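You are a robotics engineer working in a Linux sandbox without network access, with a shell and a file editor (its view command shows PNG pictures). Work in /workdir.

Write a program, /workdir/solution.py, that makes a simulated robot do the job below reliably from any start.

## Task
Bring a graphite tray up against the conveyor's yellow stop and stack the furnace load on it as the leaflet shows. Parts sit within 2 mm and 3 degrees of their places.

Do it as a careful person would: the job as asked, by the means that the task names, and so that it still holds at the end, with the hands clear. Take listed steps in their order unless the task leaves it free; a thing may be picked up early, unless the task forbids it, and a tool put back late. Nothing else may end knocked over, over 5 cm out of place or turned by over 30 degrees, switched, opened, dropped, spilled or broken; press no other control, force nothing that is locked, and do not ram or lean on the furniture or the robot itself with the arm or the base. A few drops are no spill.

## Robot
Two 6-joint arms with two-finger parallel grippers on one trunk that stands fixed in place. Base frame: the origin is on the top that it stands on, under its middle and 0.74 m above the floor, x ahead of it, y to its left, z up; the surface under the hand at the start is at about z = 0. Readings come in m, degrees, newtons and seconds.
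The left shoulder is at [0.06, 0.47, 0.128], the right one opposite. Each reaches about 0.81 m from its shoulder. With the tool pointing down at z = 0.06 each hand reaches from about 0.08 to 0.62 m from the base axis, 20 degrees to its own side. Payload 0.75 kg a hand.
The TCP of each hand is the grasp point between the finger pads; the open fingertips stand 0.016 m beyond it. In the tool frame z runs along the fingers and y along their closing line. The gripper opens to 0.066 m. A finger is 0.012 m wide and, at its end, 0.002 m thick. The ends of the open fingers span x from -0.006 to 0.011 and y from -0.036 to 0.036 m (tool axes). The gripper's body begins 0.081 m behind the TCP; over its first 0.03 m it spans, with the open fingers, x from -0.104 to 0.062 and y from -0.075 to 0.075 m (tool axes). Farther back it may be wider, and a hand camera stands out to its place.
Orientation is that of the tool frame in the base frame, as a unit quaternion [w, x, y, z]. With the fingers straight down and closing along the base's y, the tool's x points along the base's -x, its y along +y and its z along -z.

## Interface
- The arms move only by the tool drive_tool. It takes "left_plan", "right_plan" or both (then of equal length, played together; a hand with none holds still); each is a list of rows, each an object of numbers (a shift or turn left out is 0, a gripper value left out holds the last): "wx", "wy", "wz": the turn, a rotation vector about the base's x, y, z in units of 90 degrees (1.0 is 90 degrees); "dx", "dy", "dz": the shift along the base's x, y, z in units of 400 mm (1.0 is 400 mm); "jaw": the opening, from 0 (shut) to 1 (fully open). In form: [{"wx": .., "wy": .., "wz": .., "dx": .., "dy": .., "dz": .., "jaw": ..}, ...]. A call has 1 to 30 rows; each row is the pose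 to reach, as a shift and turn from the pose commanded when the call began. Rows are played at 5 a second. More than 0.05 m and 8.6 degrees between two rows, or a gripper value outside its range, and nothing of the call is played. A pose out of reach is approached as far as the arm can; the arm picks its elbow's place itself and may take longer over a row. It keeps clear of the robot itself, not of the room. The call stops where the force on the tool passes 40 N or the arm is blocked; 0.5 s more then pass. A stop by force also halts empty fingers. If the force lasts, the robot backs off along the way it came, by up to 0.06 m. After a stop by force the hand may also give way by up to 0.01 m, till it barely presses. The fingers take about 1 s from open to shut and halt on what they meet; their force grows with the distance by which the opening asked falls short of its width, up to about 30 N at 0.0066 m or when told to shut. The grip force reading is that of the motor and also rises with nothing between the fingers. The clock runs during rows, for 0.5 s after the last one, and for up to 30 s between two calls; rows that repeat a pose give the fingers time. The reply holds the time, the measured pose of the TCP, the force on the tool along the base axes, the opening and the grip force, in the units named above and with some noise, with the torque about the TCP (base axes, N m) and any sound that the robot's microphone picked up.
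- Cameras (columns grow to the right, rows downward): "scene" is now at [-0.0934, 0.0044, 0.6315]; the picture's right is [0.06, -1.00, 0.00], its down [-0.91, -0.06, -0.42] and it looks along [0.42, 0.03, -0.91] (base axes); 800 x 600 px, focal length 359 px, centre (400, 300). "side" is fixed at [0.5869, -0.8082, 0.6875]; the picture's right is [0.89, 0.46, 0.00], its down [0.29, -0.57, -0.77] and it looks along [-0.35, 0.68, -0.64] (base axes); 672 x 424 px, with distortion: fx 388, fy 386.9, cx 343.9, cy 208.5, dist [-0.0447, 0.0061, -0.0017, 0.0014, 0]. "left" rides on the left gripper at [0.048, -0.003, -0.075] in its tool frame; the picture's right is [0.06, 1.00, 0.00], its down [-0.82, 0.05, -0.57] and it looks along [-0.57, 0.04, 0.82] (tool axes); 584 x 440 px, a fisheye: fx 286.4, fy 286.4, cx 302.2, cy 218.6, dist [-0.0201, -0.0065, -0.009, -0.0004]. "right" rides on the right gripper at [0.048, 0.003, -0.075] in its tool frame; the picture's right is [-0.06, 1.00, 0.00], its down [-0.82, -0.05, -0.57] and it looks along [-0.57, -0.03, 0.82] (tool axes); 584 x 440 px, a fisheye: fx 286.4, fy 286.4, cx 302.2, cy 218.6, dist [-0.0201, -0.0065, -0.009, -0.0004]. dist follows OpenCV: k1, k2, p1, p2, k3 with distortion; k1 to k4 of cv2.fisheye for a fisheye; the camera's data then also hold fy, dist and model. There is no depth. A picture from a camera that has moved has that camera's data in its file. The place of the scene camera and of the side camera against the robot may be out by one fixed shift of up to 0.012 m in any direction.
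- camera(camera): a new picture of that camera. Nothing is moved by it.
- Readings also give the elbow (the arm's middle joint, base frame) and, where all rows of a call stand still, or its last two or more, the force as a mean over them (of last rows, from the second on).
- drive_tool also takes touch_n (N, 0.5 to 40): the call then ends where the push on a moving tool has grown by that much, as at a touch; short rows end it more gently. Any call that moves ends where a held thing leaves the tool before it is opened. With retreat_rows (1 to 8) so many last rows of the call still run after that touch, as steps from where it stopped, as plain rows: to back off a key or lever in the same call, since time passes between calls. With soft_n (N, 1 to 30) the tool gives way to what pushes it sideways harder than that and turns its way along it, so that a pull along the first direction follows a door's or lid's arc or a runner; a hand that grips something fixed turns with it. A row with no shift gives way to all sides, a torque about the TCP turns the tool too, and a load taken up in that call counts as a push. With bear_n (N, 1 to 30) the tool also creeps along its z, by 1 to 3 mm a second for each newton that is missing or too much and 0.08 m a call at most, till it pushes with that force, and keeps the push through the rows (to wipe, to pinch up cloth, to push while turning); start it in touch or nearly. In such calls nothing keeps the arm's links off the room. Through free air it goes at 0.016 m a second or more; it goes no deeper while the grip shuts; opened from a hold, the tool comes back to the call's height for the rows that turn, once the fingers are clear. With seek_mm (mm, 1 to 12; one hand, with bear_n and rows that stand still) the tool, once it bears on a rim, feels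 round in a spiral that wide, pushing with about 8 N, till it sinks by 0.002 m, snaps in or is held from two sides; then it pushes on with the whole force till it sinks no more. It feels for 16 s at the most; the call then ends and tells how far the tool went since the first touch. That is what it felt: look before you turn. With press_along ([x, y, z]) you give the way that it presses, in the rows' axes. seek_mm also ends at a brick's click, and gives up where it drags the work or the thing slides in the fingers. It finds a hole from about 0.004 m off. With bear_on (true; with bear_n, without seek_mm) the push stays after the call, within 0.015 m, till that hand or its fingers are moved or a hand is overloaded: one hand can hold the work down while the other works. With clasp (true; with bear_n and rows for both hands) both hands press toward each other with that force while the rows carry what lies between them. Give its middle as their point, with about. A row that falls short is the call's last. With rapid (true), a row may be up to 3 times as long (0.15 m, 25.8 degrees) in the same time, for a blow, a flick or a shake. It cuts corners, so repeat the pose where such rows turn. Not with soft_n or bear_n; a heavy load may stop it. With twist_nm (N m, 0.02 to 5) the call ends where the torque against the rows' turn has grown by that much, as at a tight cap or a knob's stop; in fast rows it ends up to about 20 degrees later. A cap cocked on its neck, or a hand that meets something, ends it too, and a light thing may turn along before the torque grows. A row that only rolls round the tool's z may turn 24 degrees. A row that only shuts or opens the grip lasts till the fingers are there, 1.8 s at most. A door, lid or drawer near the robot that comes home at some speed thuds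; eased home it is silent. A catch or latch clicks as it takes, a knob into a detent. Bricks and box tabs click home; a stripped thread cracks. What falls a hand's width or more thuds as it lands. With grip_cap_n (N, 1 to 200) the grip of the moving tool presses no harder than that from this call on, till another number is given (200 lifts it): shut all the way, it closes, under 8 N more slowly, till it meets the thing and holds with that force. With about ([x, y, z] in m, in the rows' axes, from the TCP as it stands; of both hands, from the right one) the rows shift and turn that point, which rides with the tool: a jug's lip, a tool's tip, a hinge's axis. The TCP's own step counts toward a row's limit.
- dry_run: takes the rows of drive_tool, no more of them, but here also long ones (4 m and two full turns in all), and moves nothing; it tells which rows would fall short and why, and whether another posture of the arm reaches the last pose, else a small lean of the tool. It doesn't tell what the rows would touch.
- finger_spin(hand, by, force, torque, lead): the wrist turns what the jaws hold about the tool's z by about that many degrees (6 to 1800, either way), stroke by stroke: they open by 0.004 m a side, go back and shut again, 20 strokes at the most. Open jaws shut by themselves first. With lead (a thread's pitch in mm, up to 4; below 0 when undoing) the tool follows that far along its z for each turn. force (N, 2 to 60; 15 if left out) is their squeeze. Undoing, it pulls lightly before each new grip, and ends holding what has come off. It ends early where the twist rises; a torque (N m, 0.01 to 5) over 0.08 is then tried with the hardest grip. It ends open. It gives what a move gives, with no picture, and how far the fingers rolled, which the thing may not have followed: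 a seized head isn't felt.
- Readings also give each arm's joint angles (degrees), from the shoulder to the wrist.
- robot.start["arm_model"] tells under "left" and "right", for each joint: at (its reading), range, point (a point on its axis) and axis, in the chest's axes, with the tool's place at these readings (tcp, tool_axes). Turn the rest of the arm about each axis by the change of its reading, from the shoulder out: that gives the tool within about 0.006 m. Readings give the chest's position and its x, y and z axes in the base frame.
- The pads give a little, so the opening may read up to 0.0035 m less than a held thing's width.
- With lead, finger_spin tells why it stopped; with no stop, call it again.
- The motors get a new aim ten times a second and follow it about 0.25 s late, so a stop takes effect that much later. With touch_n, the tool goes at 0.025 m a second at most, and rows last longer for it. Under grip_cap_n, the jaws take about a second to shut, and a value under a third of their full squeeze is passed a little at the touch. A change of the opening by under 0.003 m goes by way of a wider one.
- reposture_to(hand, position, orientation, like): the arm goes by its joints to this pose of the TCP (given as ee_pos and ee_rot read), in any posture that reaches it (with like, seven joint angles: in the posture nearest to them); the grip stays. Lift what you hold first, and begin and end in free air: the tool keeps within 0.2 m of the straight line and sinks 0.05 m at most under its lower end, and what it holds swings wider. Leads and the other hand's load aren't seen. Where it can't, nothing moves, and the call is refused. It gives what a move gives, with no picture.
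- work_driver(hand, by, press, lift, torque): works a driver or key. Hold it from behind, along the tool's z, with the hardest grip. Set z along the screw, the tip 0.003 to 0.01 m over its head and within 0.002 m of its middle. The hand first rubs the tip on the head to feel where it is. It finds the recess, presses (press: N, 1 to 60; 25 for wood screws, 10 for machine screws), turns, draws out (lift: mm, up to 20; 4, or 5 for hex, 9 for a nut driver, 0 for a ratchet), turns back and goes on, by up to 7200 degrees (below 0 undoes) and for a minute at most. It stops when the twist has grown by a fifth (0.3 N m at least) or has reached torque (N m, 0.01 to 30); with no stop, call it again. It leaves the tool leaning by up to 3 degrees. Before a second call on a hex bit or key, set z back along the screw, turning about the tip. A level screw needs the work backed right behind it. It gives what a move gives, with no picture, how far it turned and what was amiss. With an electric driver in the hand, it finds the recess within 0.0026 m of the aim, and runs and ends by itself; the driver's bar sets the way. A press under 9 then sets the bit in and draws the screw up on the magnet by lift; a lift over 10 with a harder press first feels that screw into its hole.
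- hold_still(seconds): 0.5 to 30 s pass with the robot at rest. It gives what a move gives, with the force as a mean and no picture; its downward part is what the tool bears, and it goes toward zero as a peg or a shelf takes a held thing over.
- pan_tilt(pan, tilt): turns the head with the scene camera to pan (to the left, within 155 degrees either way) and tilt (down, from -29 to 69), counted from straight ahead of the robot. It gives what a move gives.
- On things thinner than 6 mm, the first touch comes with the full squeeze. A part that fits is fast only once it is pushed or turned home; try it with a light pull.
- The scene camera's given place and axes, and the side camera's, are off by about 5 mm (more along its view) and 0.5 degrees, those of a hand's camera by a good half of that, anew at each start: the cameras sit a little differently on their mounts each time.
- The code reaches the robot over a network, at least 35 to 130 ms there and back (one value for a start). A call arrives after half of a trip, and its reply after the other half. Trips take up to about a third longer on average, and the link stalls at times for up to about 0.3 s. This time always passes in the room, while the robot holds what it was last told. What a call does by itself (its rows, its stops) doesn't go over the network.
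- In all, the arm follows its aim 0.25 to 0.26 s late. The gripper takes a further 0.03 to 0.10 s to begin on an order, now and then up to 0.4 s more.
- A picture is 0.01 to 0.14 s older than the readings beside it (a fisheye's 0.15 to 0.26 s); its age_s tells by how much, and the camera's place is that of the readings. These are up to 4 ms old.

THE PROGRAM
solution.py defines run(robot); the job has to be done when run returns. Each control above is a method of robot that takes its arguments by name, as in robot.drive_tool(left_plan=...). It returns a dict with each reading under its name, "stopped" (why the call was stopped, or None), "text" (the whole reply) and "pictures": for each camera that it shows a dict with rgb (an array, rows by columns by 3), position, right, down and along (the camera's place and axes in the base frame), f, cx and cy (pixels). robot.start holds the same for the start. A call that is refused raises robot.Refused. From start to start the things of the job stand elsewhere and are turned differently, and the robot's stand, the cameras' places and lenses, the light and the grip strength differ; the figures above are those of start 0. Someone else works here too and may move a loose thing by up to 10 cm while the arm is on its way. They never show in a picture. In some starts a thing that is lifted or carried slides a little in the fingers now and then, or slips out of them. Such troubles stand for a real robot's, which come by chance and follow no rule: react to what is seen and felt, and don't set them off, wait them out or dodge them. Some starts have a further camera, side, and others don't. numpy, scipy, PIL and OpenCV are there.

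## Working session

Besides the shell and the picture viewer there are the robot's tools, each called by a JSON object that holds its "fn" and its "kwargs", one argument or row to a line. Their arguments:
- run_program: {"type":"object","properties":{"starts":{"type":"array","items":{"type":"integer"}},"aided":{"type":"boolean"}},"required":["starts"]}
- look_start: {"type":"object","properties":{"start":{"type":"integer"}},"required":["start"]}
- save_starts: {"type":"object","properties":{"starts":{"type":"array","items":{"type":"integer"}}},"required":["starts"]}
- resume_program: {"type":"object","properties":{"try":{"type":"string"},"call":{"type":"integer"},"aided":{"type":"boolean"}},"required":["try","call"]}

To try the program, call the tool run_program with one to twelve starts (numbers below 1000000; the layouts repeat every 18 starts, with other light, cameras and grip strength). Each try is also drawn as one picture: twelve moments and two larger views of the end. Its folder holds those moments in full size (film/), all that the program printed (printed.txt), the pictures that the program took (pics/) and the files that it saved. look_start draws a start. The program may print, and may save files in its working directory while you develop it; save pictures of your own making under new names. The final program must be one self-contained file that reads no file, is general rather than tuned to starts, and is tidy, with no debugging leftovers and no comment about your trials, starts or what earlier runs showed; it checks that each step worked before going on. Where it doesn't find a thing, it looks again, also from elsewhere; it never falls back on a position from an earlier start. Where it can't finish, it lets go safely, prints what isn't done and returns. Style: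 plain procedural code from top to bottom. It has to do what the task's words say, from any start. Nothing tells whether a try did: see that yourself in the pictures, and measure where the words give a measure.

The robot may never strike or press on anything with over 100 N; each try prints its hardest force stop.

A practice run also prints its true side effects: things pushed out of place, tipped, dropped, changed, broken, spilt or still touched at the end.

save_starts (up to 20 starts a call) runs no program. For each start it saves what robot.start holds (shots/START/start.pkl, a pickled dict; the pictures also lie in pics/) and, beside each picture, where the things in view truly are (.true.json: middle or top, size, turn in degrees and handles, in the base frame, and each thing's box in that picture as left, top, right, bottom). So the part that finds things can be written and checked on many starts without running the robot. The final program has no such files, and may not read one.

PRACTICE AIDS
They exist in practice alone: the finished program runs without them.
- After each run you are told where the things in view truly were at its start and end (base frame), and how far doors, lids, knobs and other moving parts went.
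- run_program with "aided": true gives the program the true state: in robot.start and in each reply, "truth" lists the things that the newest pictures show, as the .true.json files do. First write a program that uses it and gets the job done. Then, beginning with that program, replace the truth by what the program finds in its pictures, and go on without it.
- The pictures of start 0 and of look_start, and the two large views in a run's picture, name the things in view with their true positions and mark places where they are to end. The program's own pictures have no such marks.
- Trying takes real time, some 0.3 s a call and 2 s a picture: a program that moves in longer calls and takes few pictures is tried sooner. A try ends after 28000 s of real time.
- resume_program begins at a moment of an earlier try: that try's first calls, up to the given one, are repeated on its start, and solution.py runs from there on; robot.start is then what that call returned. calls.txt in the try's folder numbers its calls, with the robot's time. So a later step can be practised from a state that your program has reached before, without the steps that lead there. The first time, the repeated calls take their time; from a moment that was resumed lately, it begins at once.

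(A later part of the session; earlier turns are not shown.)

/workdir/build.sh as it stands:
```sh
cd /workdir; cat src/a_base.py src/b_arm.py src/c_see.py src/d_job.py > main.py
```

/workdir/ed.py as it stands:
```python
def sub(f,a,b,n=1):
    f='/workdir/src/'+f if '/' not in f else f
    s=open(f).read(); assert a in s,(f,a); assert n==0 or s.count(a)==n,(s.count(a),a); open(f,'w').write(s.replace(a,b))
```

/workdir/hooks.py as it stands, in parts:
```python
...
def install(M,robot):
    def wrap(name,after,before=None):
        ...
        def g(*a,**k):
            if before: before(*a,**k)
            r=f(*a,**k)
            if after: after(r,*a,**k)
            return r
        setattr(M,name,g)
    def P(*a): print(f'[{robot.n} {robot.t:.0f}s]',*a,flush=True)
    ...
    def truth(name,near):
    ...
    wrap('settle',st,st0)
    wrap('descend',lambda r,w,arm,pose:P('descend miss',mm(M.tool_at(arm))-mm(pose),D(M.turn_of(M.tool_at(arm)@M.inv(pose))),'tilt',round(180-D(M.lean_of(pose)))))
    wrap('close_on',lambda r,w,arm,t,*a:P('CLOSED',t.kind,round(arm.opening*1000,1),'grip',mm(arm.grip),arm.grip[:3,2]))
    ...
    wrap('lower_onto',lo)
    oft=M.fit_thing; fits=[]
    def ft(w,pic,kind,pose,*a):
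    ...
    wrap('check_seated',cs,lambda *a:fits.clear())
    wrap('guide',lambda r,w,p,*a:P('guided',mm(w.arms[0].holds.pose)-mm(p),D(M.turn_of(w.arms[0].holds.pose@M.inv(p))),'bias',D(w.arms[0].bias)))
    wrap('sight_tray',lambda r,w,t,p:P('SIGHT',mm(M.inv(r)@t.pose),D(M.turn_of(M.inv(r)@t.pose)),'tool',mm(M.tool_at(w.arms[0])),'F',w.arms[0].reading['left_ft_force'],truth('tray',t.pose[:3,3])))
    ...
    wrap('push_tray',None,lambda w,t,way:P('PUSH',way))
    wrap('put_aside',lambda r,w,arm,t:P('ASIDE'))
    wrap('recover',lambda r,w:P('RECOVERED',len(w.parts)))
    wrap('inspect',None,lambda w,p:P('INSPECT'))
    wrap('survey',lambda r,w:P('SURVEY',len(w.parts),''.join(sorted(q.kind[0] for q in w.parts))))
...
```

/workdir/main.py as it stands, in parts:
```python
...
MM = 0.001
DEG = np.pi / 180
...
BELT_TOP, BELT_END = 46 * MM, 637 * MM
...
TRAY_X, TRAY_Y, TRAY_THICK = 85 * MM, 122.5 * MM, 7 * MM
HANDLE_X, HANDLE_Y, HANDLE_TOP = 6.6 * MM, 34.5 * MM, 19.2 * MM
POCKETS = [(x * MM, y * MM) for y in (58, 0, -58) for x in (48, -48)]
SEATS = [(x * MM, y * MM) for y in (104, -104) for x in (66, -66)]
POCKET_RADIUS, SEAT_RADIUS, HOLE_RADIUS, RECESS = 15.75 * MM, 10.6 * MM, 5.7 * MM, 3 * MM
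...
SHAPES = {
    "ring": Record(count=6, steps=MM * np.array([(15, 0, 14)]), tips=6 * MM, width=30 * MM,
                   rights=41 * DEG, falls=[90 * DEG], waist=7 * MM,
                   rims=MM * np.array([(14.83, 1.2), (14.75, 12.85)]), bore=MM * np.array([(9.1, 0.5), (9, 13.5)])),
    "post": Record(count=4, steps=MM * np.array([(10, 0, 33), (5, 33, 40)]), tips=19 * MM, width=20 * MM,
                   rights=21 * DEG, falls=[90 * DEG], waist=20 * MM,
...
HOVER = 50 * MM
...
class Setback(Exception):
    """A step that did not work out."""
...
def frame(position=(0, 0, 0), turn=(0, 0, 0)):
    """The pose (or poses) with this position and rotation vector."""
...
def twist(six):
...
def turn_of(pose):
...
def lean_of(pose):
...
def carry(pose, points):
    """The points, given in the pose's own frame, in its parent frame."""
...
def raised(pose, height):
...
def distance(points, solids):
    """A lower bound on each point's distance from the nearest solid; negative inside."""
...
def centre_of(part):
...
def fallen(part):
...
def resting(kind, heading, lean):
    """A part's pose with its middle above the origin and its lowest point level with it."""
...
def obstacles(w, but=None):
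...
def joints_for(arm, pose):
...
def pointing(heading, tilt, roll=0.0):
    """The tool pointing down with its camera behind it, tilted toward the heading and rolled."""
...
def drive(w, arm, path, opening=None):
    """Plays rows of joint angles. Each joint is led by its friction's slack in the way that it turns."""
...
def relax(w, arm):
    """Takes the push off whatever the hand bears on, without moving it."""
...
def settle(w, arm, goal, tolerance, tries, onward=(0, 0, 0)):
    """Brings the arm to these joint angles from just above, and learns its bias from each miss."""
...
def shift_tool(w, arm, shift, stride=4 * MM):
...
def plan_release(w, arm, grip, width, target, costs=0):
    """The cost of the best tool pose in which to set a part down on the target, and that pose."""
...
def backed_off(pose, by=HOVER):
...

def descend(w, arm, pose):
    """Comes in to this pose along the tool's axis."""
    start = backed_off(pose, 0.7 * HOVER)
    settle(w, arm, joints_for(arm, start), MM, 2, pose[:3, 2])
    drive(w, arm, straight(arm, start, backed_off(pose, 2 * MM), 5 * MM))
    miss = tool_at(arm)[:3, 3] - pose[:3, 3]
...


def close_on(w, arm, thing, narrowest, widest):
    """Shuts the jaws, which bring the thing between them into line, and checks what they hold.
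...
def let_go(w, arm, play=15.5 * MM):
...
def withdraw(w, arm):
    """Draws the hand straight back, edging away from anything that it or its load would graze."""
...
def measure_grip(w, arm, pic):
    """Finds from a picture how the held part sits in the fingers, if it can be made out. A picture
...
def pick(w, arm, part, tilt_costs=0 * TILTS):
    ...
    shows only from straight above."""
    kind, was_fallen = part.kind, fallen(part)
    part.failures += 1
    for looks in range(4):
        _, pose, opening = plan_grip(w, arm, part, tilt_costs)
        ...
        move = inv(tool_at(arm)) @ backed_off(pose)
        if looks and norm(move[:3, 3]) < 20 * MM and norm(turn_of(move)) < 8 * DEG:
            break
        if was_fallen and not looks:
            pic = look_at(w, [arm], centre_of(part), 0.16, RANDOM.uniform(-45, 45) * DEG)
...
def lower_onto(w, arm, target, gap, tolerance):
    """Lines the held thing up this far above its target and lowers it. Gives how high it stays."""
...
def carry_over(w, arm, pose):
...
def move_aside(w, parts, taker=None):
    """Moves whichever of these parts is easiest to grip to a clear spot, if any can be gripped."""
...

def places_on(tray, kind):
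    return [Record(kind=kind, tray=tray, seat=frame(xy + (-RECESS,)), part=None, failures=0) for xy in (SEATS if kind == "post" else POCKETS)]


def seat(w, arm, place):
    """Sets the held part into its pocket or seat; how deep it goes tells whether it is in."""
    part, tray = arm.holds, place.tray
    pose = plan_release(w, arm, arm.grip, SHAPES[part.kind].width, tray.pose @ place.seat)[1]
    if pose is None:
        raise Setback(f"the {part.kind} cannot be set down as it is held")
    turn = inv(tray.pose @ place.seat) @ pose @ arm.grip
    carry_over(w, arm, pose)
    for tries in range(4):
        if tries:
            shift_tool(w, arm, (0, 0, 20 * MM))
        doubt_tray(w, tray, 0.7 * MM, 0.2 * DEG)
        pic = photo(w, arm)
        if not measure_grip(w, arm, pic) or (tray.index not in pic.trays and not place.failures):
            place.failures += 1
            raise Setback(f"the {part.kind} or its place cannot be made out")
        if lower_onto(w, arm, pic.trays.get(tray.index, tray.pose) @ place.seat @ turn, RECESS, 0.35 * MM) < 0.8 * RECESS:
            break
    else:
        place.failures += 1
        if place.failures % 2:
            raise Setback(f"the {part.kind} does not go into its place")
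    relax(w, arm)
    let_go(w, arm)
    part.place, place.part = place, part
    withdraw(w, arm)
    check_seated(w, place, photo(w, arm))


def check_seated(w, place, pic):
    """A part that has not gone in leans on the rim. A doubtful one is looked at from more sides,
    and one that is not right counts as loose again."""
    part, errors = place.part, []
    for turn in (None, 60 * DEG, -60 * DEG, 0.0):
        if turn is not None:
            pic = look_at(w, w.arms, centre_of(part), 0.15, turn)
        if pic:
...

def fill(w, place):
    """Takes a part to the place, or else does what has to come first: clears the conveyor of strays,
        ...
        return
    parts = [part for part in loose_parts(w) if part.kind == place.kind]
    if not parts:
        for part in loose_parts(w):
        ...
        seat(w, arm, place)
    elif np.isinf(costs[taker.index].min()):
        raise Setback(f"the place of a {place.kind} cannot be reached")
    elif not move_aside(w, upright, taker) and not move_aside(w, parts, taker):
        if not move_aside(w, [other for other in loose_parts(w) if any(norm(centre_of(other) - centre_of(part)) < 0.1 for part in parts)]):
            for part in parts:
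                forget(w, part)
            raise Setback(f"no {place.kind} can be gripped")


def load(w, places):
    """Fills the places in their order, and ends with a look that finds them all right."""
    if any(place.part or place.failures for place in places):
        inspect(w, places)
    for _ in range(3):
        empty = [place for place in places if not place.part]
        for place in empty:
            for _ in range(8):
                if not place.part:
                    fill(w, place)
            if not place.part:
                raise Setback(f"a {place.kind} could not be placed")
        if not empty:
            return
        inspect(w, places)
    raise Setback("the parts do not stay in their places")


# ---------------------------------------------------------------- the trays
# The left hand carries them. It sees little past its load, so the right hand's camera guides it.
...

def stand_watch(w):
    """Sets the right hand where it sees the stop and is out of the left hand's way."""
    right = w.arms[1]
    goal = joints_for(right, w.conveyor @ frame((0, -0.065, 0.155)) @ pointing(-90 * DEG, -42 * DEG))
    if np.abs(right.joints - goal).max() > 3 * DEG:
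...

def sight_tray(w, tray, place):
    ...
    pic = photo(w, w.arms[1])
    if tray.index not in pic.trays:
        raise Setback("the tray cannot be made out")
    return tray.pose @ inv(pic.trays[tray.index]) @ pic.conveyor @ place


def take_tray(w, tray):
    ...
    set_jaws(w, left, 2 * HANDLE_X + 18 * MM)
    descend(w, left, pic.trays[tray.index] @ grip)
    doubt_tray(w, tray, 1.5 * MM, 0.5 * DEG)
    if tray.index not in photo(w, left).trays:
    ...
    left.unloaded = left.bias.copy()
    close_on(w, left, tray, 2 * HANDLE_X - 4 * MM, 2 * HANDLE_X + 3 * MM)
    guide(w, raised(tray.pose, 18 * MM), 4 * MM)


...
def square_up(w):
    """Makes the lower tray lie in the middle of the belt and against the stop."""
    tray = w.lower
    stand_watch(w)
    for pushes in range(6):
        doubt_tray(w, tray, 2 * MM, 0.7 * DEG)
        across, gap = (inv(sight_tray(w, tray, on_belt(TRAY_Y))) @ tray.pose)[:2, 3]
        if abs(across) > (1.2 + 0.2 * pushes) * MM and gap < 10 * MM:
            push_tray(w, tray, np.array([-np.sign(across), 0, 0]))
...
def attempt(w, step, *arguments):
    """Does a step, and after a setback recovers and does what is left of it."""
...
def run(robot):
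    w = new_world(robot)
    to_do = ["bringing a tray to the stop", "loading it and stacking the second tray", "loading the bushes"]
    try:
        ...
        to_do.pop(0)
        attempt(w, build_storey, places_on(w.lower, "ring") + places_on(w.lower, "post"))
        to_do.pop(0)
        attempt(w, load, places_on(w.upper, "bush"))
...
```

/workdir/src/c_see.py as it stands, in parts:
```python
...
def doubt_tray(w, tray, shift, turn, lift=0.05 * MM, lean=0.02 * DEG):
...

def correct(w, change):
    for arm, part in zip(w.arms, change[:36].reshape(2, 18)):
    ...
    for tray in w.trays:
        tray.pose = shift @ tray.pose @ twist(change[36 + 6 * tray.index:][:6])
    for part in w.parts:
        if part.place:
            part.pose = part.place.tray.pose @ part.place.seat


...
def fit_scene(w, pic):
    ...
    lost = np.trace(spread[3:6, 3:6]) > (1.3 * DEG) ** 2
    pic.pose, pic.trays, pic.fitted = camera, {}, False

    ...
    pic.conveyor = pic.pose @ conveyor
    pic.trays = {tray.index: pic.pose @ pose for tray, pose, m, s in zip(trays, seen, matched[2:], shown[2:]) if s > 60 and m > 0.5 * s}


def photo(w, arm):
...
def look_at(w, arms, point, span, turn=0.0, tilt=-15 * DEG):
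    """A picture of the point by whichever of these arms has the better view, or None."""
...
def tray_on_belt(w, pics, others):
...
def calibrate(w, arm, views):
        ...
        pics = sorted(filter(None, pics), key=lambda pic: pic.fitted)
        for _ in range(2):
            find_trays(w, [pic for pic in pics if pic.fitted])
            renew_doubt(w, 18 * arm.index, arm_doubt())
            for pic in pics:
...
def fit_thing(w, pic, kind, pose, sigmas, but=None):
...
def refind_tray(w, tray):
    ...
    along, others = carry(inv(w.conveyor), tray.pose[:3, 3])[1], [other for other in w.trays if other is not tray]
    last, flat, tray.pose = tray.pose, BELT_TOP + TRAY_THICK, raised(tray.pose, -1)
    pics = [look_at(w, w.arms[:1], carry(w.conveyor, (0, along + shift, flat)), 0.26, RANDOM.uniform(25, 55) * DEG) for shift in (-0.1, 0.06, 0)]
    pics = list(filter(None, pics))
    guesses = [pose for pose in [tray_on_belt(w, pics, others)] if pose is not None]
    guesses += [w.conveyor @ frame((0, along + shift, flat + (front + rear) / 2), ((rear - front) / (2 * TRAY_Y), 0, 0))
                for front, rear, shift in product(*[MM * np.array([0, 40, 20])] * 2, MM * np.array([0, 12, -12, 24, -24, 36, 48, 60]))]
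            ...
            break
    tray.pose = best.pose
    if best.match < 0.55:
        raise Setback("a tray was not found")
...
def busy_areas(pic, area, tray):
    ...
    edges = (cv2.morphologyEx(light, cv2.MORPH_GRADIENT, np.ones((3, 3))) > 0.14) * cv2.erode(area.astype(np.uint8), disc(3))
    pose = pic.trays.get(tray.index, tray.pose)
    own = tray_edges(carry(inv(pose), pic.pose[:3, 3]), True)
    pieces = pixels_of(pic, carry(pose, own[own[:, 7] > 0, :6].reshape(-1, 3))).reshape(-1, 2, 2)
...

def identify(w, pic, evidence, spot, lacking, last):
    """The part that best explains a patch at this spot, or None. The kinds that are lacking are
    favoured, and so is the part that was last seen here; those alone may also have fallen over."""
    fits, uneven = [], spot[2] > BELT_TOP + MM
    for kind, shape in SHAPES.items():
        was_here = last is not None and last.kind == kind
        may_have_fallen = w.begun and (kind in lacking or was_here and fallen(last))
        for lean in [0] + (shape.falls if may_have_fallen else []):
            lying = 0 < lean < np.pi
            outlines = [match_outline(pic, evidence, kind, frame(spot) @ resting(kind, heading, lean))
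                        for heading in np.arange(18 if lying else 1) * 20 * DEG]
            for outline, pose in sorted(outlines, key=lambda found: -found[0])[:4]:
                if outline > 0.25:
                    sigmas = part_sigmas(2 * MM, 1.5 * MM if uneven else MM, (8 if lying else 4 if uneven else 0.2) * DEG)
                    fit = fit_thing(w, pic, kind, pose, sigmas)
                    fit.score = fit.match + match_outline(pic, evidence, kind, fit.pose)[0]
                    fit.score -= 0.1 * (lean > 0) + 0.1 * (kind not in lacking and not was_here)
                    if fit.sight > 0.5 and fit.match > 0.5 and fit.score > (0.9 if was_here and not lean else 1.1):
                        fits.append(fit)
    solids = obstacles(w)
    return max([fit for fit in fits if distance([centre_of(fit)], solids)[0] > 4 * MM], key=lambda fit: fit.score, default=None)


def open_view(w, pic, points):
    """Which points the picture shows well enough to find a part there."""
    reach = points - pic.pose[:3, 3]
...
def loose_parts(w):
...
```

View /workdir/start0/pics/000_side.png

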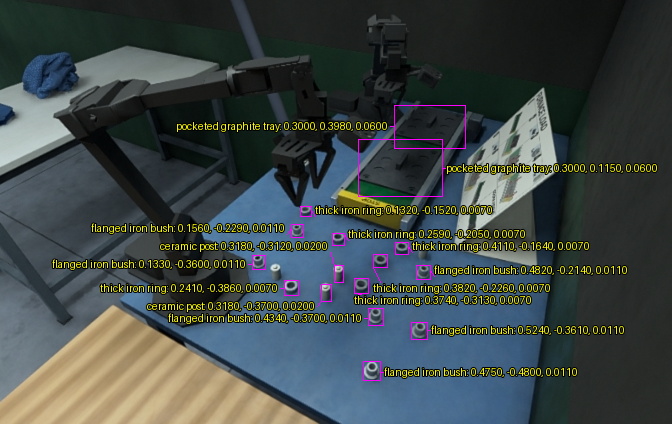

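```bash
cd /workdir && cp -r src tmp/src_before_e2 && cat > tmp/e2.py <<'EOF'
import sys; sys.path.insert(0,'/workdir')
from ed import sub
C,D='c_see.py','d_job.py'
# 1. gate and fallbacks
sub(C,"pic.pose, pic.trays, pic.fitted = camera, {}, False","pic.pose, pic.conveyor, pic.trays, pic.fitted = camera, w.conveyor, {}, False")
sub(C,"if s > 60 and m > 0.5 * s}\n",'''if s > 20 and m > 0.55 * s}


def tray_in(w, pic, tray):
    """The tray's pose for the picture's arm: as the picture shows it, or else as it was last known."""
    return pic.trays.get(tray.index, pic.conveyor @ inv(w.conveyor) @ tray.pose)
''')
sub(C,'''        tray.pose = shift @ tray.pose @ twist(change[36 + 6 * tray.index:][:6])
    for part in w.parts:
        if part.place:
            part.pose = part.place.tray.pose @ part.place.seat
''','''        put_tray(w, tray, shift @ tray.pose @ twist(change[36 + 6 * tray.index:][:6]))
''')
sub(C,'''def correct(w, change):''','''def put_tray(w, tray, pose):
    """Notes a tray's pose, and with it those of the parts on it."""
    tray.pose = pose
    for part in w.parts:
        if part.place and part.place.tray is tray:
            part.pose = pose @ part.place.seat


def correct(w, change):''')
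sub(C,'''    last, flat, tray.pose = tray.pose, BELT_TOP + TRAY_THICK, raised(tray.pose, -1)
''','''    last, flat = tray.pose, BELT_TOP + TRAY_THICK
    put_tray(w, tray, raised(last, -1))
''')
sub(C,'''    guesses = [pose for pose in [tray_on_belt(w, pics, others)] if pose is not None]
''','''    guesses = [pose for pose in [tray_on_belt(w, pics, others), last] if pose is not None]
''')
sub(C,'''        for _ in range(2):
            fit = fit_thing(w, pics[-1], "tray", guess,''','''        for _ in range(2):
            put_tray(w, tray, guess)
            fit = fit_thing(w, pics[-1], "tray", guess,''')
sub(C,'''    tray.pose = best.pose
''','''    put_tray(w, tray, best.pose)
''')
sub(C,'''    pose = pic.trays.get(tray.index, tray.pose)
    own =''','''    pose = pic.trays.get(tray.index, tray.pose)
    own =''')
# 4. identify
a=open('/workdir/src/c_see.py').read()
i,j=a.index('def identify('),a.index('def open_view(')
a=a[:i]+'''def identify(w, pic, evidence, spot, lacking, last):
    """The part that best explains a patch at this spot, or None. The kinds that are lacking are
    favoured, and so is the part that was last seen here; those alone may have fallen over or
    strayed onto the conveyor."""
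    guesses = [(last.kind, last.pose)] if last else []
    for kind, shape in SHAPES.items():
        was_here = last is not None and last.kind == kind
        may_have_fallen = w.begun and (kind in lacking or was_here and fallen(last))
        for lean in [0] + (shape.falls if may_have_fallen else []) if spot[2] < MM or was_here or kind in lacking else []:
            outlines = [match_outline(pic, evidence, kind, frame(spot) @ resting(kind, heading, lean))
                        for heading in np.arange(18 if 0 < lean < np.pi else 1) * 20 * DEG]
            guesses += [(kind, pose) for outline, pose in sorted(outlines, key=lambda found: -found[0])[:4] if outline > 0.25]
    fits, uneven, solids = [], spot[2] > BELT_TOP + MM, obstacles(w)
    for kind, pose in guesses:
        sigmas = part_sigmas(2 * MM, 1.5 * MM if uneven else MM, (8 if abs(pose[2, 2]) < 0.7 else 4 if uneven else 0.2) * DEG)
        fit = fit_thing(w, pic, kind, pose, sigmas)
        as_before = last is not None and last.kind == kind and fit.pose[:3, 2] @ last.pose[:3, 2] > 0.9
        fit.score = fit.match + max(0.3 * as_before, match_outline(pic, evidence, kind, fit.pose)[0])
        fit.score -= 0.1 * fallen(fit) + 0.1 * (kind not in lacking and not as_before)
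        if fit.sight > 0.5 and fit.match > 0.5 and fit.score > (0.9 if as_before else 1.1) and distance([centre_of(fit)], solids)[0] > 4 * MM:
            fits.append(fit)
    return max(fits, key=lambda fit: fit.score, default=None)


'''+a[j:]
open('/workdir/src/c_see.py','w').write(a)

# 5. pick
sub(D,'''def descend(w, arm, pose):
    """Comes in to this pose along the tool's axis."""
    start = backed_off(pose, 0.7 * HOVER)
    settle(w, arm, joints_for(arm, start), MM, 2, pose[:3, 2])
    drive(''','''def descend(w, arm, pose, part=None):
    """Comes in to this pose along the tool's axis, once a last look has shown the part still there."""
    start = backed_off(pose, 0.7 * HOVER)
    settle(w, arm, joints_for(arm, start), MM, 2, pose[:3, 2])
    if part and part.failures < 3:
        fit = fit_thing(w, photo(w, arm), part.kind, part.pose, part_sigmas(2 * MM, MM, 3 * DEG), part)
        if fit.sight > 0.3 and (fit.match < 0.4 or norm(centre_of(fit) - centre_of(part)) > 5 * MM):
            raise Setback(f"the {part.kind} has been moved")
    drive(''')
sub(D,'''    kind, was_fallen = part.kind, fallen(part)
    part.failures += 1
    for looks in range(4):''','''    kind, was_fallen, before = part.kind, fallen(part), None
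    part.failures += 1
    for looks in range(5):''')
sub(D,'''        if looks and norm(move[:3, 3]) < 20 * MM and norm(turn_of(move)) < 8 * DEG:
            break
''','''        if looks and norm(move[:3, 3]) < 20 * MM and norm(turn_of(move)) < 8 * DEG and norm(centre_of(part) - before) < 5 * MM:
            break
        before = centre_of(part)
''')
sub(D,'''    descend(w, arm, pose)
    width = SHAPES[kind].width
    close_on(w, arm, part, *((10 * MM, opening - 4 * MM) if was_fallen else (width - 5 * MM, width + 2 * MM)))
''','''    descend(w, arm, pose, part)
    width = SHAPES[kind].width
    close_on(w, arm, part, *((10 * MM, opening - 4 * MM) if was_fallen else (width - 5 * MM, width + 2 * MM)))
    if part.place:
        part.place.part, part.place = None, None
''')

# 3. seat, inspect, fill, load
a=open('/workdir/src/d_job.py').read()
i,j=a.index('def places_on('),a.index('def fill(')
a=a[:i]+'''def places_on(tray, kind):
    """`part` is the part at a place, and `done` tells whether it is taken to sit right."""
    return [Record(kind=kind, tray=tray, seat=frame(xy + (-RECESS,)), part=None, done=False, failures=0, reseatings=0)
            for xy in (SEATS if kind == "post" else POCKETS)]


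def seat(w, arm, place):
    """Sets the held part into its pocket or seat; how deep it goes tells whether it is in."""
    part, tray = arm.holds, place.tray
    pose = plan_release(w, arm, arm.grip, SHAPES[part.kind].width, tray.pose @ place.seat)[1]
    if pose is None:
        raise Setback(f"the {part.kind} cannot be set down as it is held")
    turn = inv(tray.pose @ place.seat) @ pose @ arm.grip
    carry_over(w, arm, pose)
    for tries in range(4):
        if tries:
            shift_tool(w, arm, (0, 0, 20 * MM))
        doubt_tray(w, tray, 0.7 * MM, 0.2 * DEG)
        pic = photo(w, arm)
        if not measure_grip(w, arm, pic):
            raise Setback(f"the {part.kind} cannot be made out in the fingers")
        if tray.index not in pic.trays and not place.failures:
            place.failures, w.lost_tray = 1, tray
            raise Setback("the tray cannot be made out")
        height = lower_onto(w, arm, tray_in(w, pic, tray) @ place.seat @ turn, RECESS, 0.35 * MM)
        if height < 0.7 * RECESS or tries == 3 and place.failures > 1 and height < RECESS:
            break
        if height > 2 * RECESS or tries == 3:
            place.failures, w.lost_tray = place.failures + 1, tray
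            raise Setback(f"the {part.kind} does not go into its place")
    relax(w, arm)
    let_go(w, arm)
    part.place, place.part, place.done = place, part, True
    withdraw(w, arm)
    if sight_place(w, photo(w, arm), place).match < 0.55:
        inspect(w, [place])


def sight_place(w, pic, place):
    """Fits the part at a place. Its lean there is told truly only by a slanting view from near by."""
    target = tray_in(w, pic, place.tray) @ place.seat
    fit = fit_thing(w, pic, place.kind, target, part_sigmas(1.5 * MM, 1.5 * MM, 4 * DEG), place.part)
    slant = np.arccos(carry(inv(target), pic.pose[:3, 3])[2] / fit.span)
    fit.lean, fit.clear = lean_of(inv(target) @ fit.pose), fit.sight > 0.7 and fit.span < 0.22
    fit.telling = fit.clear and fit.match > 0.55 and 28 * DEG < slant < 50 * DEG
    return fit


def inspect(w, places):
    """Looks at the parts at these places; one that has not gone in leans on the rim. Marks those
    places as not done where the part is askew or has gone."""
    pics = []
    for place in places:
        limit = (2.8 + 0.3 * place.reseatings) * DEG
        fits = [sight_place(w, pic, place) for pic in pics]
        for turn in (0, 50, -50, 100, -100, 25, -25, None):
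            leans = [fit.lean for fit in fits if fit.telling]
            misses = sum(fit.clear and fit.match < 0.55 for fit in fits) - 2 * sum(fit.clear and fit.match > 0.55 for fit in fits)
            if min(leans, default=np.inf) < limit or len(leans) > 2 or misses > 2 or turn is None:
                break
            doubt_tray(w, place.tray, 0.7 * MM, 0.2 * DEG)
            pic = look_at(w, w.arms, centre_of(place.part), 0.17, turn * DEG, 10 * DEG)
            if pic:
                pics.append(pic)
                fits.append(sight_place(w, pic, place))
        if pics and not any(place.tray.index in pic.trays for pic in pics):
            w.lost_tray = place.tray
            raise Setback("the tray cannot be made out")
        if misses > 1:
            forget(w, place.part)
            place.part, place.done = None, False
            seek_parts(w, lambda: not lacking_kinds(w), 0.2)
        elif len(leans) > 1 and min(leans) > limit and np.median(leans) > limit + 0.8 * DEG:
            place.done, place.reseatings = False, place.reseatings + 1


'''+a[j:]
i,j=a.index('def load('),a.index('# ---------------------------------------------------------------- the trays')
a=a[:i]+'''def load(w, places):
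    """Fills the places in their order, and ends with a look that finds them all right."""
    for _ in range(4):
        for place in places:
            for _ in range(8):
                if not place.done:
                    fill(w, place)
            if not place.done:
                raise Setback(f"a {place.kind} could not be placed")
        inspect(w, places)
        if all(place.done for place in places):
            return
    raise Setback("the parts do not stay in their places")


'''+a[j:]
open('/workdir/src/d_job.py','w').write(a)
sub(D,'''    parts = [part for part in loose_parts(w) if part.kind == place.kind]
    if not parts:''','''    parts = [place.part] if place.part else [part for part in loose_parts(w) if part.kind == place.kind]
    if not parts:''')
sub(D,'''    elif np.isinf(costs[taker.index].min()):
        raise Setback(f"the place of a {place.kind} cannot be reached")
    elif not move_aside(w, upright, taker) and not move_aside(w, parts, taker):
        if not move_aside(w, [other for other in loose_parts(w) if any(norm(centre_of(other) - centre_of(part)) < 0.1 for part in parts)]):
            for part in parts:
                forget(w, part)
            raise''','''    elif np.isinf(costs[taker.index].min()):
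        raise Setback(f"the place of a {place.kind} cannot be reached")
    elif not move_aside(w, upright, taker) and not move_aside(w, parts, taker):
        if not move_aside(w, [other for other in loose_parts(w) if any(norm(centre_of(other) - centre_of(part)) < 0.1 for part in parts)]):
            for part in [] if place.part else parts:
                forget(w, part)
            raise''')
# 2. watch
sub(D,'''def stand_watch(w):
    """Sets the right hand where it sees the stop and is out of the left hand's way."""
    right = w.arms[1]
    goal = joints_for(right, w.conveyor @ frame((0, -0.065, 0.155)) @ pointing(-90 * DEG, -42 * DEG))''','''def stand_watch(w, along, height):
    """Sets the right hand where it sees the stop and is out of the left hand's way."""
    right = w.arms[1]
    goal = joints_for(right, w.conveyor @ frame((0, along, height)) @ pointing(-90 * DEG, -42 * DEG))''')
sub(D,'''        stand_watch(w)
        photo(''','''        stand_watch(w, -0.065, 0.155)
        photo(''')
sub(D,'''    tray = w.lower
    stand_watch(w)
''','''    tray = w.lower
    stand_watch(w, -0.005, 0.165)
''')
sub(D,"(1.2 + 0.2 * pushes)","(1.3 + 0.2 * pushes)")
sub(D,'''    if tray.index not in pic.trays:
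        raise Setback("the tray cannot be made out")
    return''','''    if tray.index not in pic.trays:
        w.lost_tray = None if tray.held else tray
        raise Setback("the tray cannot be made out")
    return''')
sub(D,'''    descend(w, left, pic.trays[tray.index] @ grip)
''','''    w.lost_tray = tray
    descend(w, left, pic.trays[tray.index] @ grip)
''')
sub(D,'''2 * HANDLE_X + 3 * MM)
''','''2 * HANDLE_X + 3 * MM)
    w.lost_tray = None
''')
sub(D,'''        attempt(w, build_storey, places_on(w.lower, "ring") + places_on(w.lower, "post"))
''','''        rings = places_on(w.lower, "ring")
        attempt(w, load, rings)
        to_do.pop(0)
        attempt(w, build_storey, rings + places_on(w.lower, "post"))
''')
sub(D,'''"loading it and stacking the second tray"''','''"loading the rings", "setting the posts and the second tray"''')
EOF
python3 tmp/e2.py && python3 - <<'EOF'
s=open('/workdir/hooks.py').read()
i,j=s.index('    oft=M.fit_thing'),s.index("    wrap('guide'")
s=s[:i]+'''    def sp(f,w,pic,place):
        if f.clear: P('  sight',place.kind,mm(place.seat)[:2],f'pic {pic.n} sight {f.sight:.2f} match {f.match:.2f} lean {D(f.lean):.1f}','T' if f.telling else '',truth(place.kind,mm(place.tray.pose@place.seat)/1000+(0,0,.01)))
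    wrap('sight_place',sp)
'''+s[j:]
s=s.replace("wrap('inspect',None,lambda w,p:P('INSPECT'))","wrap('inspect',lambda r,w,p:P('INSPECTED',[q.done for q in p]),lambda w,p:P('INSPECT'))")
open('/workdir/hooks.py','w').write(s)
EOF
cat > expfull.py <<'EOF'
def job(M,robot):
    M.MOST_SETBACKS=5
    M.run(robot)
EOF
sh mk.sh expfull.py && python3 -m pyflakes main.py; cat build.sh; grep -n "seek_parts\|forget(" src/d_job.py
```

```text
cd /workdir; cat src/a_base.py src/b_arm.py src/c_see.py src/d_job.py > main.py
247:        forget(w, part)
249:        seek_parts(w, lambda: len(w.parts) > count, 0.15)
342:            forget(w, place.part)
344:            seek_parts(w, lambda: not lacking_kinds(w), 0.2)
358:        if not seek_parts(w, lambda: any(part.kind == place.kind for part in loose_parts(w))):
373:                forget(w, part)
590:    seek_parts(w, lambda: not lacking_kinds(w))
616:                forget(w, thing)
627:        seek_parts(w, lambda: not lacking_kinds(w), 0.2)
python3.13: No module named pyflakes
```

```bash
cd /workdir && python3 - <<'EOF'
from ed import sub
sub('d_job.py','''        if pics and not any(place.tray.index in pic.trays for pic in pics):''','''        if misses > 1 and not any(place.tray.index in pic.trays for pic in pics[-3:]):''')
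EOF
sh mk.sh expfull.py && cd tmp && cat > t_np.py <<'EOF'
from sn import *
import time,collections
res=collections.Counter()
for run in sys.argv[1:]:
    for n in numbers(run)[::2]:
        w,pic=snap(run,n)
        if not pic.fitted or pic.arm.holds or n<60 or n>330: continue
        if pic.stack[0] not in('look_at','pick'): continue
        before={id(p):(p.kind,M.centre_of(p)) for p in M.loose_parts(w)}; t=time.time()
        M.note_parts(w,pic)
        after={id(p):(p.kind,M.centre_of(p)) for p in M.loose_parts(w)}
        lost=[before[k] for k in before if k not in after]; new=[after[k] for k in after if k not in before]
        ch=[(before[k],after[k]) for k in after if k in before and (before[k][0]!=after[k][0] or norm(before[k][1]-after[k][1])>.005)]
        res['pics']+=1; res['t']+=time.time()-t
        if lost or new or ch: print(run,n,pic.stack[:2],'lost',lost,'new',new,'ch',ch)
print(res)
EOF
cd .. && python3 tmp/t_np.py 013_start36 013_start40 013_start41 013_start43 2>&1 | cut -c1-250
```

```text
Counter({'pics': 21, 't': 4.443022727966309})
```

{"fn": "run_program", "kwargs": {
  "starts": [36,40,41,43],
  "aided": true
}}

```text
start 36: the program ran to its end; ended at 189 s after 94 calls; force stops 0; side effects: none; picture: runs/014_start36/film.png
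truly, at the start (base frame, m): pocketed graphite tray middle [0.3, 0.115, 0.06], turned -89.0 degrees; pocketed graphite tray middle [0.3, 0.398, 0.06], turned -91.0 degrees; thick iron ring middle [0.259, -0.205, 0.007], turned -65.0 degrees; flanged iron bush middle [0.482, -0.214, 0.011], turned -36.0 degrees; thick iron ring middle [0.132, -0.152, 0.007], turned 174.0 degrees; flanged iron bush middle [0.133, -0.36, 0.011], turned 28.0 degrees; thick iron ring middle [0.241, -0.386, 0.007], turned -3.0 degrees; flanged iron bush middle [0.524, -0.361, 0.011], turned 65.0 degrees; thick iron ring middle [0.382, -0.226, 0.007], turned 37.0 degrees; flanged iron bush middle [0.475, -0.48, 0.011], turned -104.0 degrees; thick iron ring middle [0.411, -0.164, 0.007], turned 154.0 degrees; flanged iron bush middle [0.156, -0.229, 0.011], turned -54.0 degrees; thick iron ring middle [0.374, -0.313, 0.007], turned 77.0 degrees; flanged iron bush middle [0.434, -0.37, 0.011], turned -7.0 degrees; ceramic post middle [0.318, -0.312, 0.02], turned -16.0 degrees; ceramic post middle [0.318, -0.37, 0.02], turned -54.0 degrees
truly, at the end (base frame, m): pocketed graphite tray middle [0.3, 0.029, 0.06], turned -90.0 degrees; pocketed graphite tray middle [0.3, 0.398, 0.06], turned -91.0 degrees; thick iron ring middle [0.259, -0.205, 0.007], turned -65.0 degrees; flanged iron bush middle [0.482, -0.214, 0.011], turned -36.0 degrees; thick iron ring middle [0.132, -0.152, 0.007], turned 174.0 degrees; flanged iron bush middle [0.133, -0.36, 0.011], turned 28.0 degrees; thick iron ring middle [0.241, -0.386, 0.007], turned -3.0 degrees; flanged iron bush middle [0.524, -0.361, 0.011], turned 65.0 degrees; thick iron ring middle [0.382, -0.226, 0.007], turned 37.0 degrees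; flanged iron bush middle [0.475, -0.48, 0.011], turned -104.0 degrees; thick iron ring middle [0.411, -0.164, 0.007], turned 154.0 degrees; flanged iron bush middle [0.156, -0.229, 0.011], turned -54.0 degrees; thick iron ring middle [0.374, -0.313, 0.007], turned 77.0 degrees; flanged iron bush middle [0.434, -0.37, 0.011], turned -7.0 degrees; ceramic post middle [0.318, -0.312, 0.02], turned -16.0 degrees; ceramic post middle [0.318, -0.37, 0.02], turned -54.0 degrees
              ~~~~~^^^^^^^^^^
TypeError: install.<locals>.<lambda>() takes 4 positional arguments but 5 were given

start 40: the program ran to its end; ended at 210 s after 98 calls; force stops 0; side effects: none; picture: runs/014_start40/film.png
truly, at the start (base frame, m): pocketed graphite tray middle [0.3, 0.165, 0.06], turned -89.0 degrees; pocketed graphite tray middle [0.3, 0.448, 0.06], turned -91.0 degrees; thick iron ring middle [0.226, -0.187, 0.007], turned 127.0 degrees; flanged iron bush middle [0.408, -0.176, 0.011], turned -10.0 degrees; thick iron ring middle [0.106, -0.076, 0.007], turned -85.0 degrees; flanged iron bush middle [0.429, -0.242, 0.011], turned 94.0 degrees; thick iron ring middle [0.109, -0.269, 0.007], turned 20.0 degrees; flanged iron bush middle [0.322, -0.391, 0.011], turned 65.0 degrees; thick iron ring middle [0.327, -0.088, 0.007], turned 112.0 degrees; flanged iron bush middle [0.484, -0.035, 0.011], turned 13.0 degrees; thick iron ring middle [0.347, -0.21, 0.007], turned -175.0 degrees; flanged iron bush middle [0.324, -0.445, 0.011], turned -178.0 degrees; thick iron ring middle [0.283, -0.158, 0.007], turned 35.0 degrees; flanged iron bush middle [0.479, -0.098, 0.011], turned -55.0 degrees; ceramic post middle [0.478, -0.409, 0.02], turned 112.0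 degrees; ceramic post middle [0.164, 0.018, 0.02], turned -38.0 degrees
truly, at the end (base frame, m): pocketed graphite tray middle [0.299, 0.079, 0.06], turned -90.0 degrees; pocketed graphite tray middle [0.3, 0.448, 0.06], turned -91.0 degrees; thick iron ring middle [0.226, -0.187, 0.007], turned 127.0 degrees; flanged iron bush middle [0.408, -0.176, 0.011], turned -10.0 degrees; thick iron ring middle [0.106, -0.076, 0.007], turned -85.0 degrees; flanged iron bush middle [0.429, -0.242, 0.011], turned 94.0 degrees; thick iron ring middle [0.109, -0.269, 0.007], turned 20.0 degrees; flanged iron bush middle [0.322, -0.391, 0.011], turned 65.0 degrees; thick iron ring middle [0.327, -0.088, 0.007], turned 112.0 degrees; flanged iron bush middle [0.484, -0.035, 0.011], turned 13.0 degrees; thick iron ring middle [0.347, -0.21, 0.007], turned -175.0 degrees; flanged iron bush middle [0.324, -0.445, 0.011], turned -178.0 degrees; thick iron ring middle [0.283, -0.158, 0.007], turned 35.0 degrees; flanged iron bush middle [0.479, -0.098, 0.011], turned -55.0 degrees; ceramic post middle [0.478, -0.409, 0.02], turned 112.0 degrees; ceramic post middle [0.164, 0.018, 0.02], turned -38.0 degrees
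              ~~~~~^^^^^^^^^^
TypeError: install.<locals>.<lambda>() takes 4 positional arguments but 5 were given

start 41: the program ran to its end; ended at 120 s after 52 calls; force stops 0; side effects: none; picture: runs/014_start41/film.png
truly, at the start (base frame, m): pocketed graphite tray middle [0.3, 0.065, 0.06], turned -89.0 degrees; pocketed graphite tray middle [0.3, 0.348, 0.06], turned -91.0 degrees; thick iron ring middle [0.135, -0.171, 0.007], turned -69.0 degrees; flanged iron bush middle [0.414, -0.27, 0.011], turned 44.0 degrees; thick iron ring middle [0.168, -0.284, 0.007], turned -144.0 degrees; flanged iron bush middle [0.551, -0.517, 0.011], turned 25.0 degrees; thick iron ring middle [0.133, -0.347, 0.007], turned -61.0 degrees; flanged iron bush middle [0.438, -0.382, 0.011], turned 80.0 degrees; thick iron ring middle [0.259, -0.202, 0.007], turned -161.0 degrees; flanged iron bush middle [0.433, 0.05, 0.011], turned 90.0 degrees; thick iron ring middle [0.302, -0.267, 0.007], turned 154.0 degrees; flanged iron bush middle [0.1, -0.049, 0.011], turned 160.0 degrees; thick iron ring middle [0.298, -0.388, 0.007], turned 29.0 degrees; flanged iron bush middle [0.202, -0.355, 0.011], turned 108.0 degrees; ceramic post middle [0.233, -0.536, 0.02], turned -36.0 degrees; ceramic post middle [0.308, -0.471, 0.02], turned -60.0 degrees
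truly, at the end (base frame, m): pocketed graphite tray middle [0.3, 0.065, 0.06], turned -89.0 degrees; pocketed graphite tray middle [0.3, 0.348, 0.06], turned -91.0 degrees; thick iron ring middle [0.135, -0.171, 0.007], turned -69.0 degrees; flanged iron bush middle [0.414, -0.27, 0.011], turned 44.0 degrees; thick iron ring middle [0.168, -0.284, 0.007], turned -144.0 degrees; flanged iron bush middle [0.551, -0.517, 0.011], turned 25.0 degrees; thick iron ring middle [0.133, -0.347, 0.007], turned -61.0 degrees; flanged iron bush middle [0.438, -0.382, 0.011], turned 80.0 degrees; thick iron ring middle [0.259, -0.202, 0.007], turned -161.0 degrees; flanged iron bush middle [0.433, 0.05, 0.011], turned 90.0 degrees; thick iron ring middle [0.302, -0.267, 0.007], turned 154.0 degrees; flanged iron bush middle [0.1, -0.049, 0.011], turned 160.0 degrees; thick iron ring middle [0.298, -0.388, 0.007], turned 29.0 degrees; flanged iron bush middle [0.202, -0.355, 0.011], turned 108.0 degrees; ceramic post middle [0.233, -0.536, 0.02], turned -36.0 degrees; ceramic post middle [0.308, -0.471, 0.02], turned -60.0 degrees
              ~~~~~^^^^^^^^^^
TypeError: install.<locals>.<lambda>() takes 4 positional arguments but 5 were given

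start 43: the program ran to its end; ended at 207 s after 98 calls; force stops 0; side effects: none; picture: runs/014_start43/film.png
truly, at the start (base frame, m): pocketed graphite tray middle [0.3, 0.115, 0.06], turned -89.0 degrees; pocketed graphite tray middle [0.3, 0.398, 0.06], turned -91.0 degrees; thick iron ring middle [0.075, -0.187, 0.007], turned -10.0 degrees; flanged iron bush middle [0.577, -0.31, 0.011], turned 161.0 degrees; thick iron ring middle [0.151, -0.224, 0.007], turned 161.0 degrees; flanged iron bush middle [0.177, -0.157, 0.011], turned -132.0 degrees; thick iron ring middle [0.047, -0.323, 0.007], turned -81.0 degrees; flanged iron bush middle [0.489, -0.445, 0.011], turned -147.0 degrees; thick iron ring middle [0.213, -0.233, 0.007], turned 144.0 degrees; flanged iron bush middle [0.238, -0.328, 0.011], turned -125.0 degrees; thick iron ring middle [0.411, -0.261, 0.007], turned 172.0 degrees; flanged iron bush middle [0.529, -0.179, 0.011], turned 40.0 degrees; thick iron ring middle [0.157, -0.371, 0.007], turned 103.0 degrees; flanged iron bush middle [0.496, -0.337, 0.011], turned -114.0 degrees; ceramic post middle [0.532, -0.101, 0.02], turned 149.0 degrees; ceramic post middle [0.369, -0.146, 0.02], turned 104.0 degrees
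truly, at the end (base frame, m): pocketed graphite tray middle [0.3, 0.029, 0.06], turned -90.0 degrees; pocketed graphite tray middle [0.3, 0.398, 0.06], turned -91.0 degrees; thick iron ring middle [0.075, -0.187, 0.007], turned -10.0 degrees; flanged iron bush middle [0.577, -0.31, 0.011], turned 161.0 degrees; thick iron ring middle [0.151, -0.224, 0.007], turned 161.0 degrees; flanged iron bush middle [0.177, -0.157, 0.011], turned -132.0 degrees; thick iron ring middle [0.047, -0.323, 0.007], turned -81.0 degrees; flanged iron bush middle [0.489, -0.445, 0.011], turned -147.0 degrees; thick iron ring middle [0.213, -0.233, 0.007], turned 144.0 degrees; flanged iron bush middle [0.238, -0.328, 0.011], turned -125.0 degrees; thick iron ring middle [0.411, -0.261, 0.007], turned 172.0 degrees; flanged iron bush middle [0.529, -0.179, 0.011], turned 40.0 degrees; thick iron ring middle [0.157, -0.371, 0.007], turned 103.0 degrees; flanged iron bush middle [0.496, -0.337, 0.011], turned -114.0 degrees; ceramic post middle [0.532, -0.101, 0.02], turned 149.0 degrees; ceramic post middle [0.369, -0.146, 0.02], turned 104.0 degrees
              ~~~~~^^^^^^^^^^
TypeError: install.<locals>.<lambda>() takes 4 positional arguments but 5 were given
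```

```bash
cd /workdir && python3 - <<'EOF'
s=open('hooks.py').read()
s=s.replace('''            if before: before(*a,**k)
            r=f(*a,**k)
            if after: after(r,*a,**k)
''','''            try: before and before(*a,**k)
            except Exception as e: print('hook',name,repr(e))
            r=f(*a,**k)
            try: after and after(r,*a,**k)
            except Exception as e: print('hook',name,repr(e))
''').replace("lambda r,w,arm,pose:P('descend","lambda r,w,arm,pose,*a:P('descend")
s=s.replace("    wrap('put_aside'","""    oft=M.fit_thing
    def ft(w,pic,kind,pose,*a):
        r=oft(w,pic,kind,pose,*a)
        if __import__('sys')._getframe(1).f_code.co_name=='descend': P('  last look',f'{r.sight:.2f} {r.match:.2f}',mm(r.pose)-mm(pose))
        return r
    M.fit_thing=ft
    wrap('put_aside'""")
open('hooks.py','w').write(s)
EOF
sh mk.sh expfull.py
```

```text
(no output)
```

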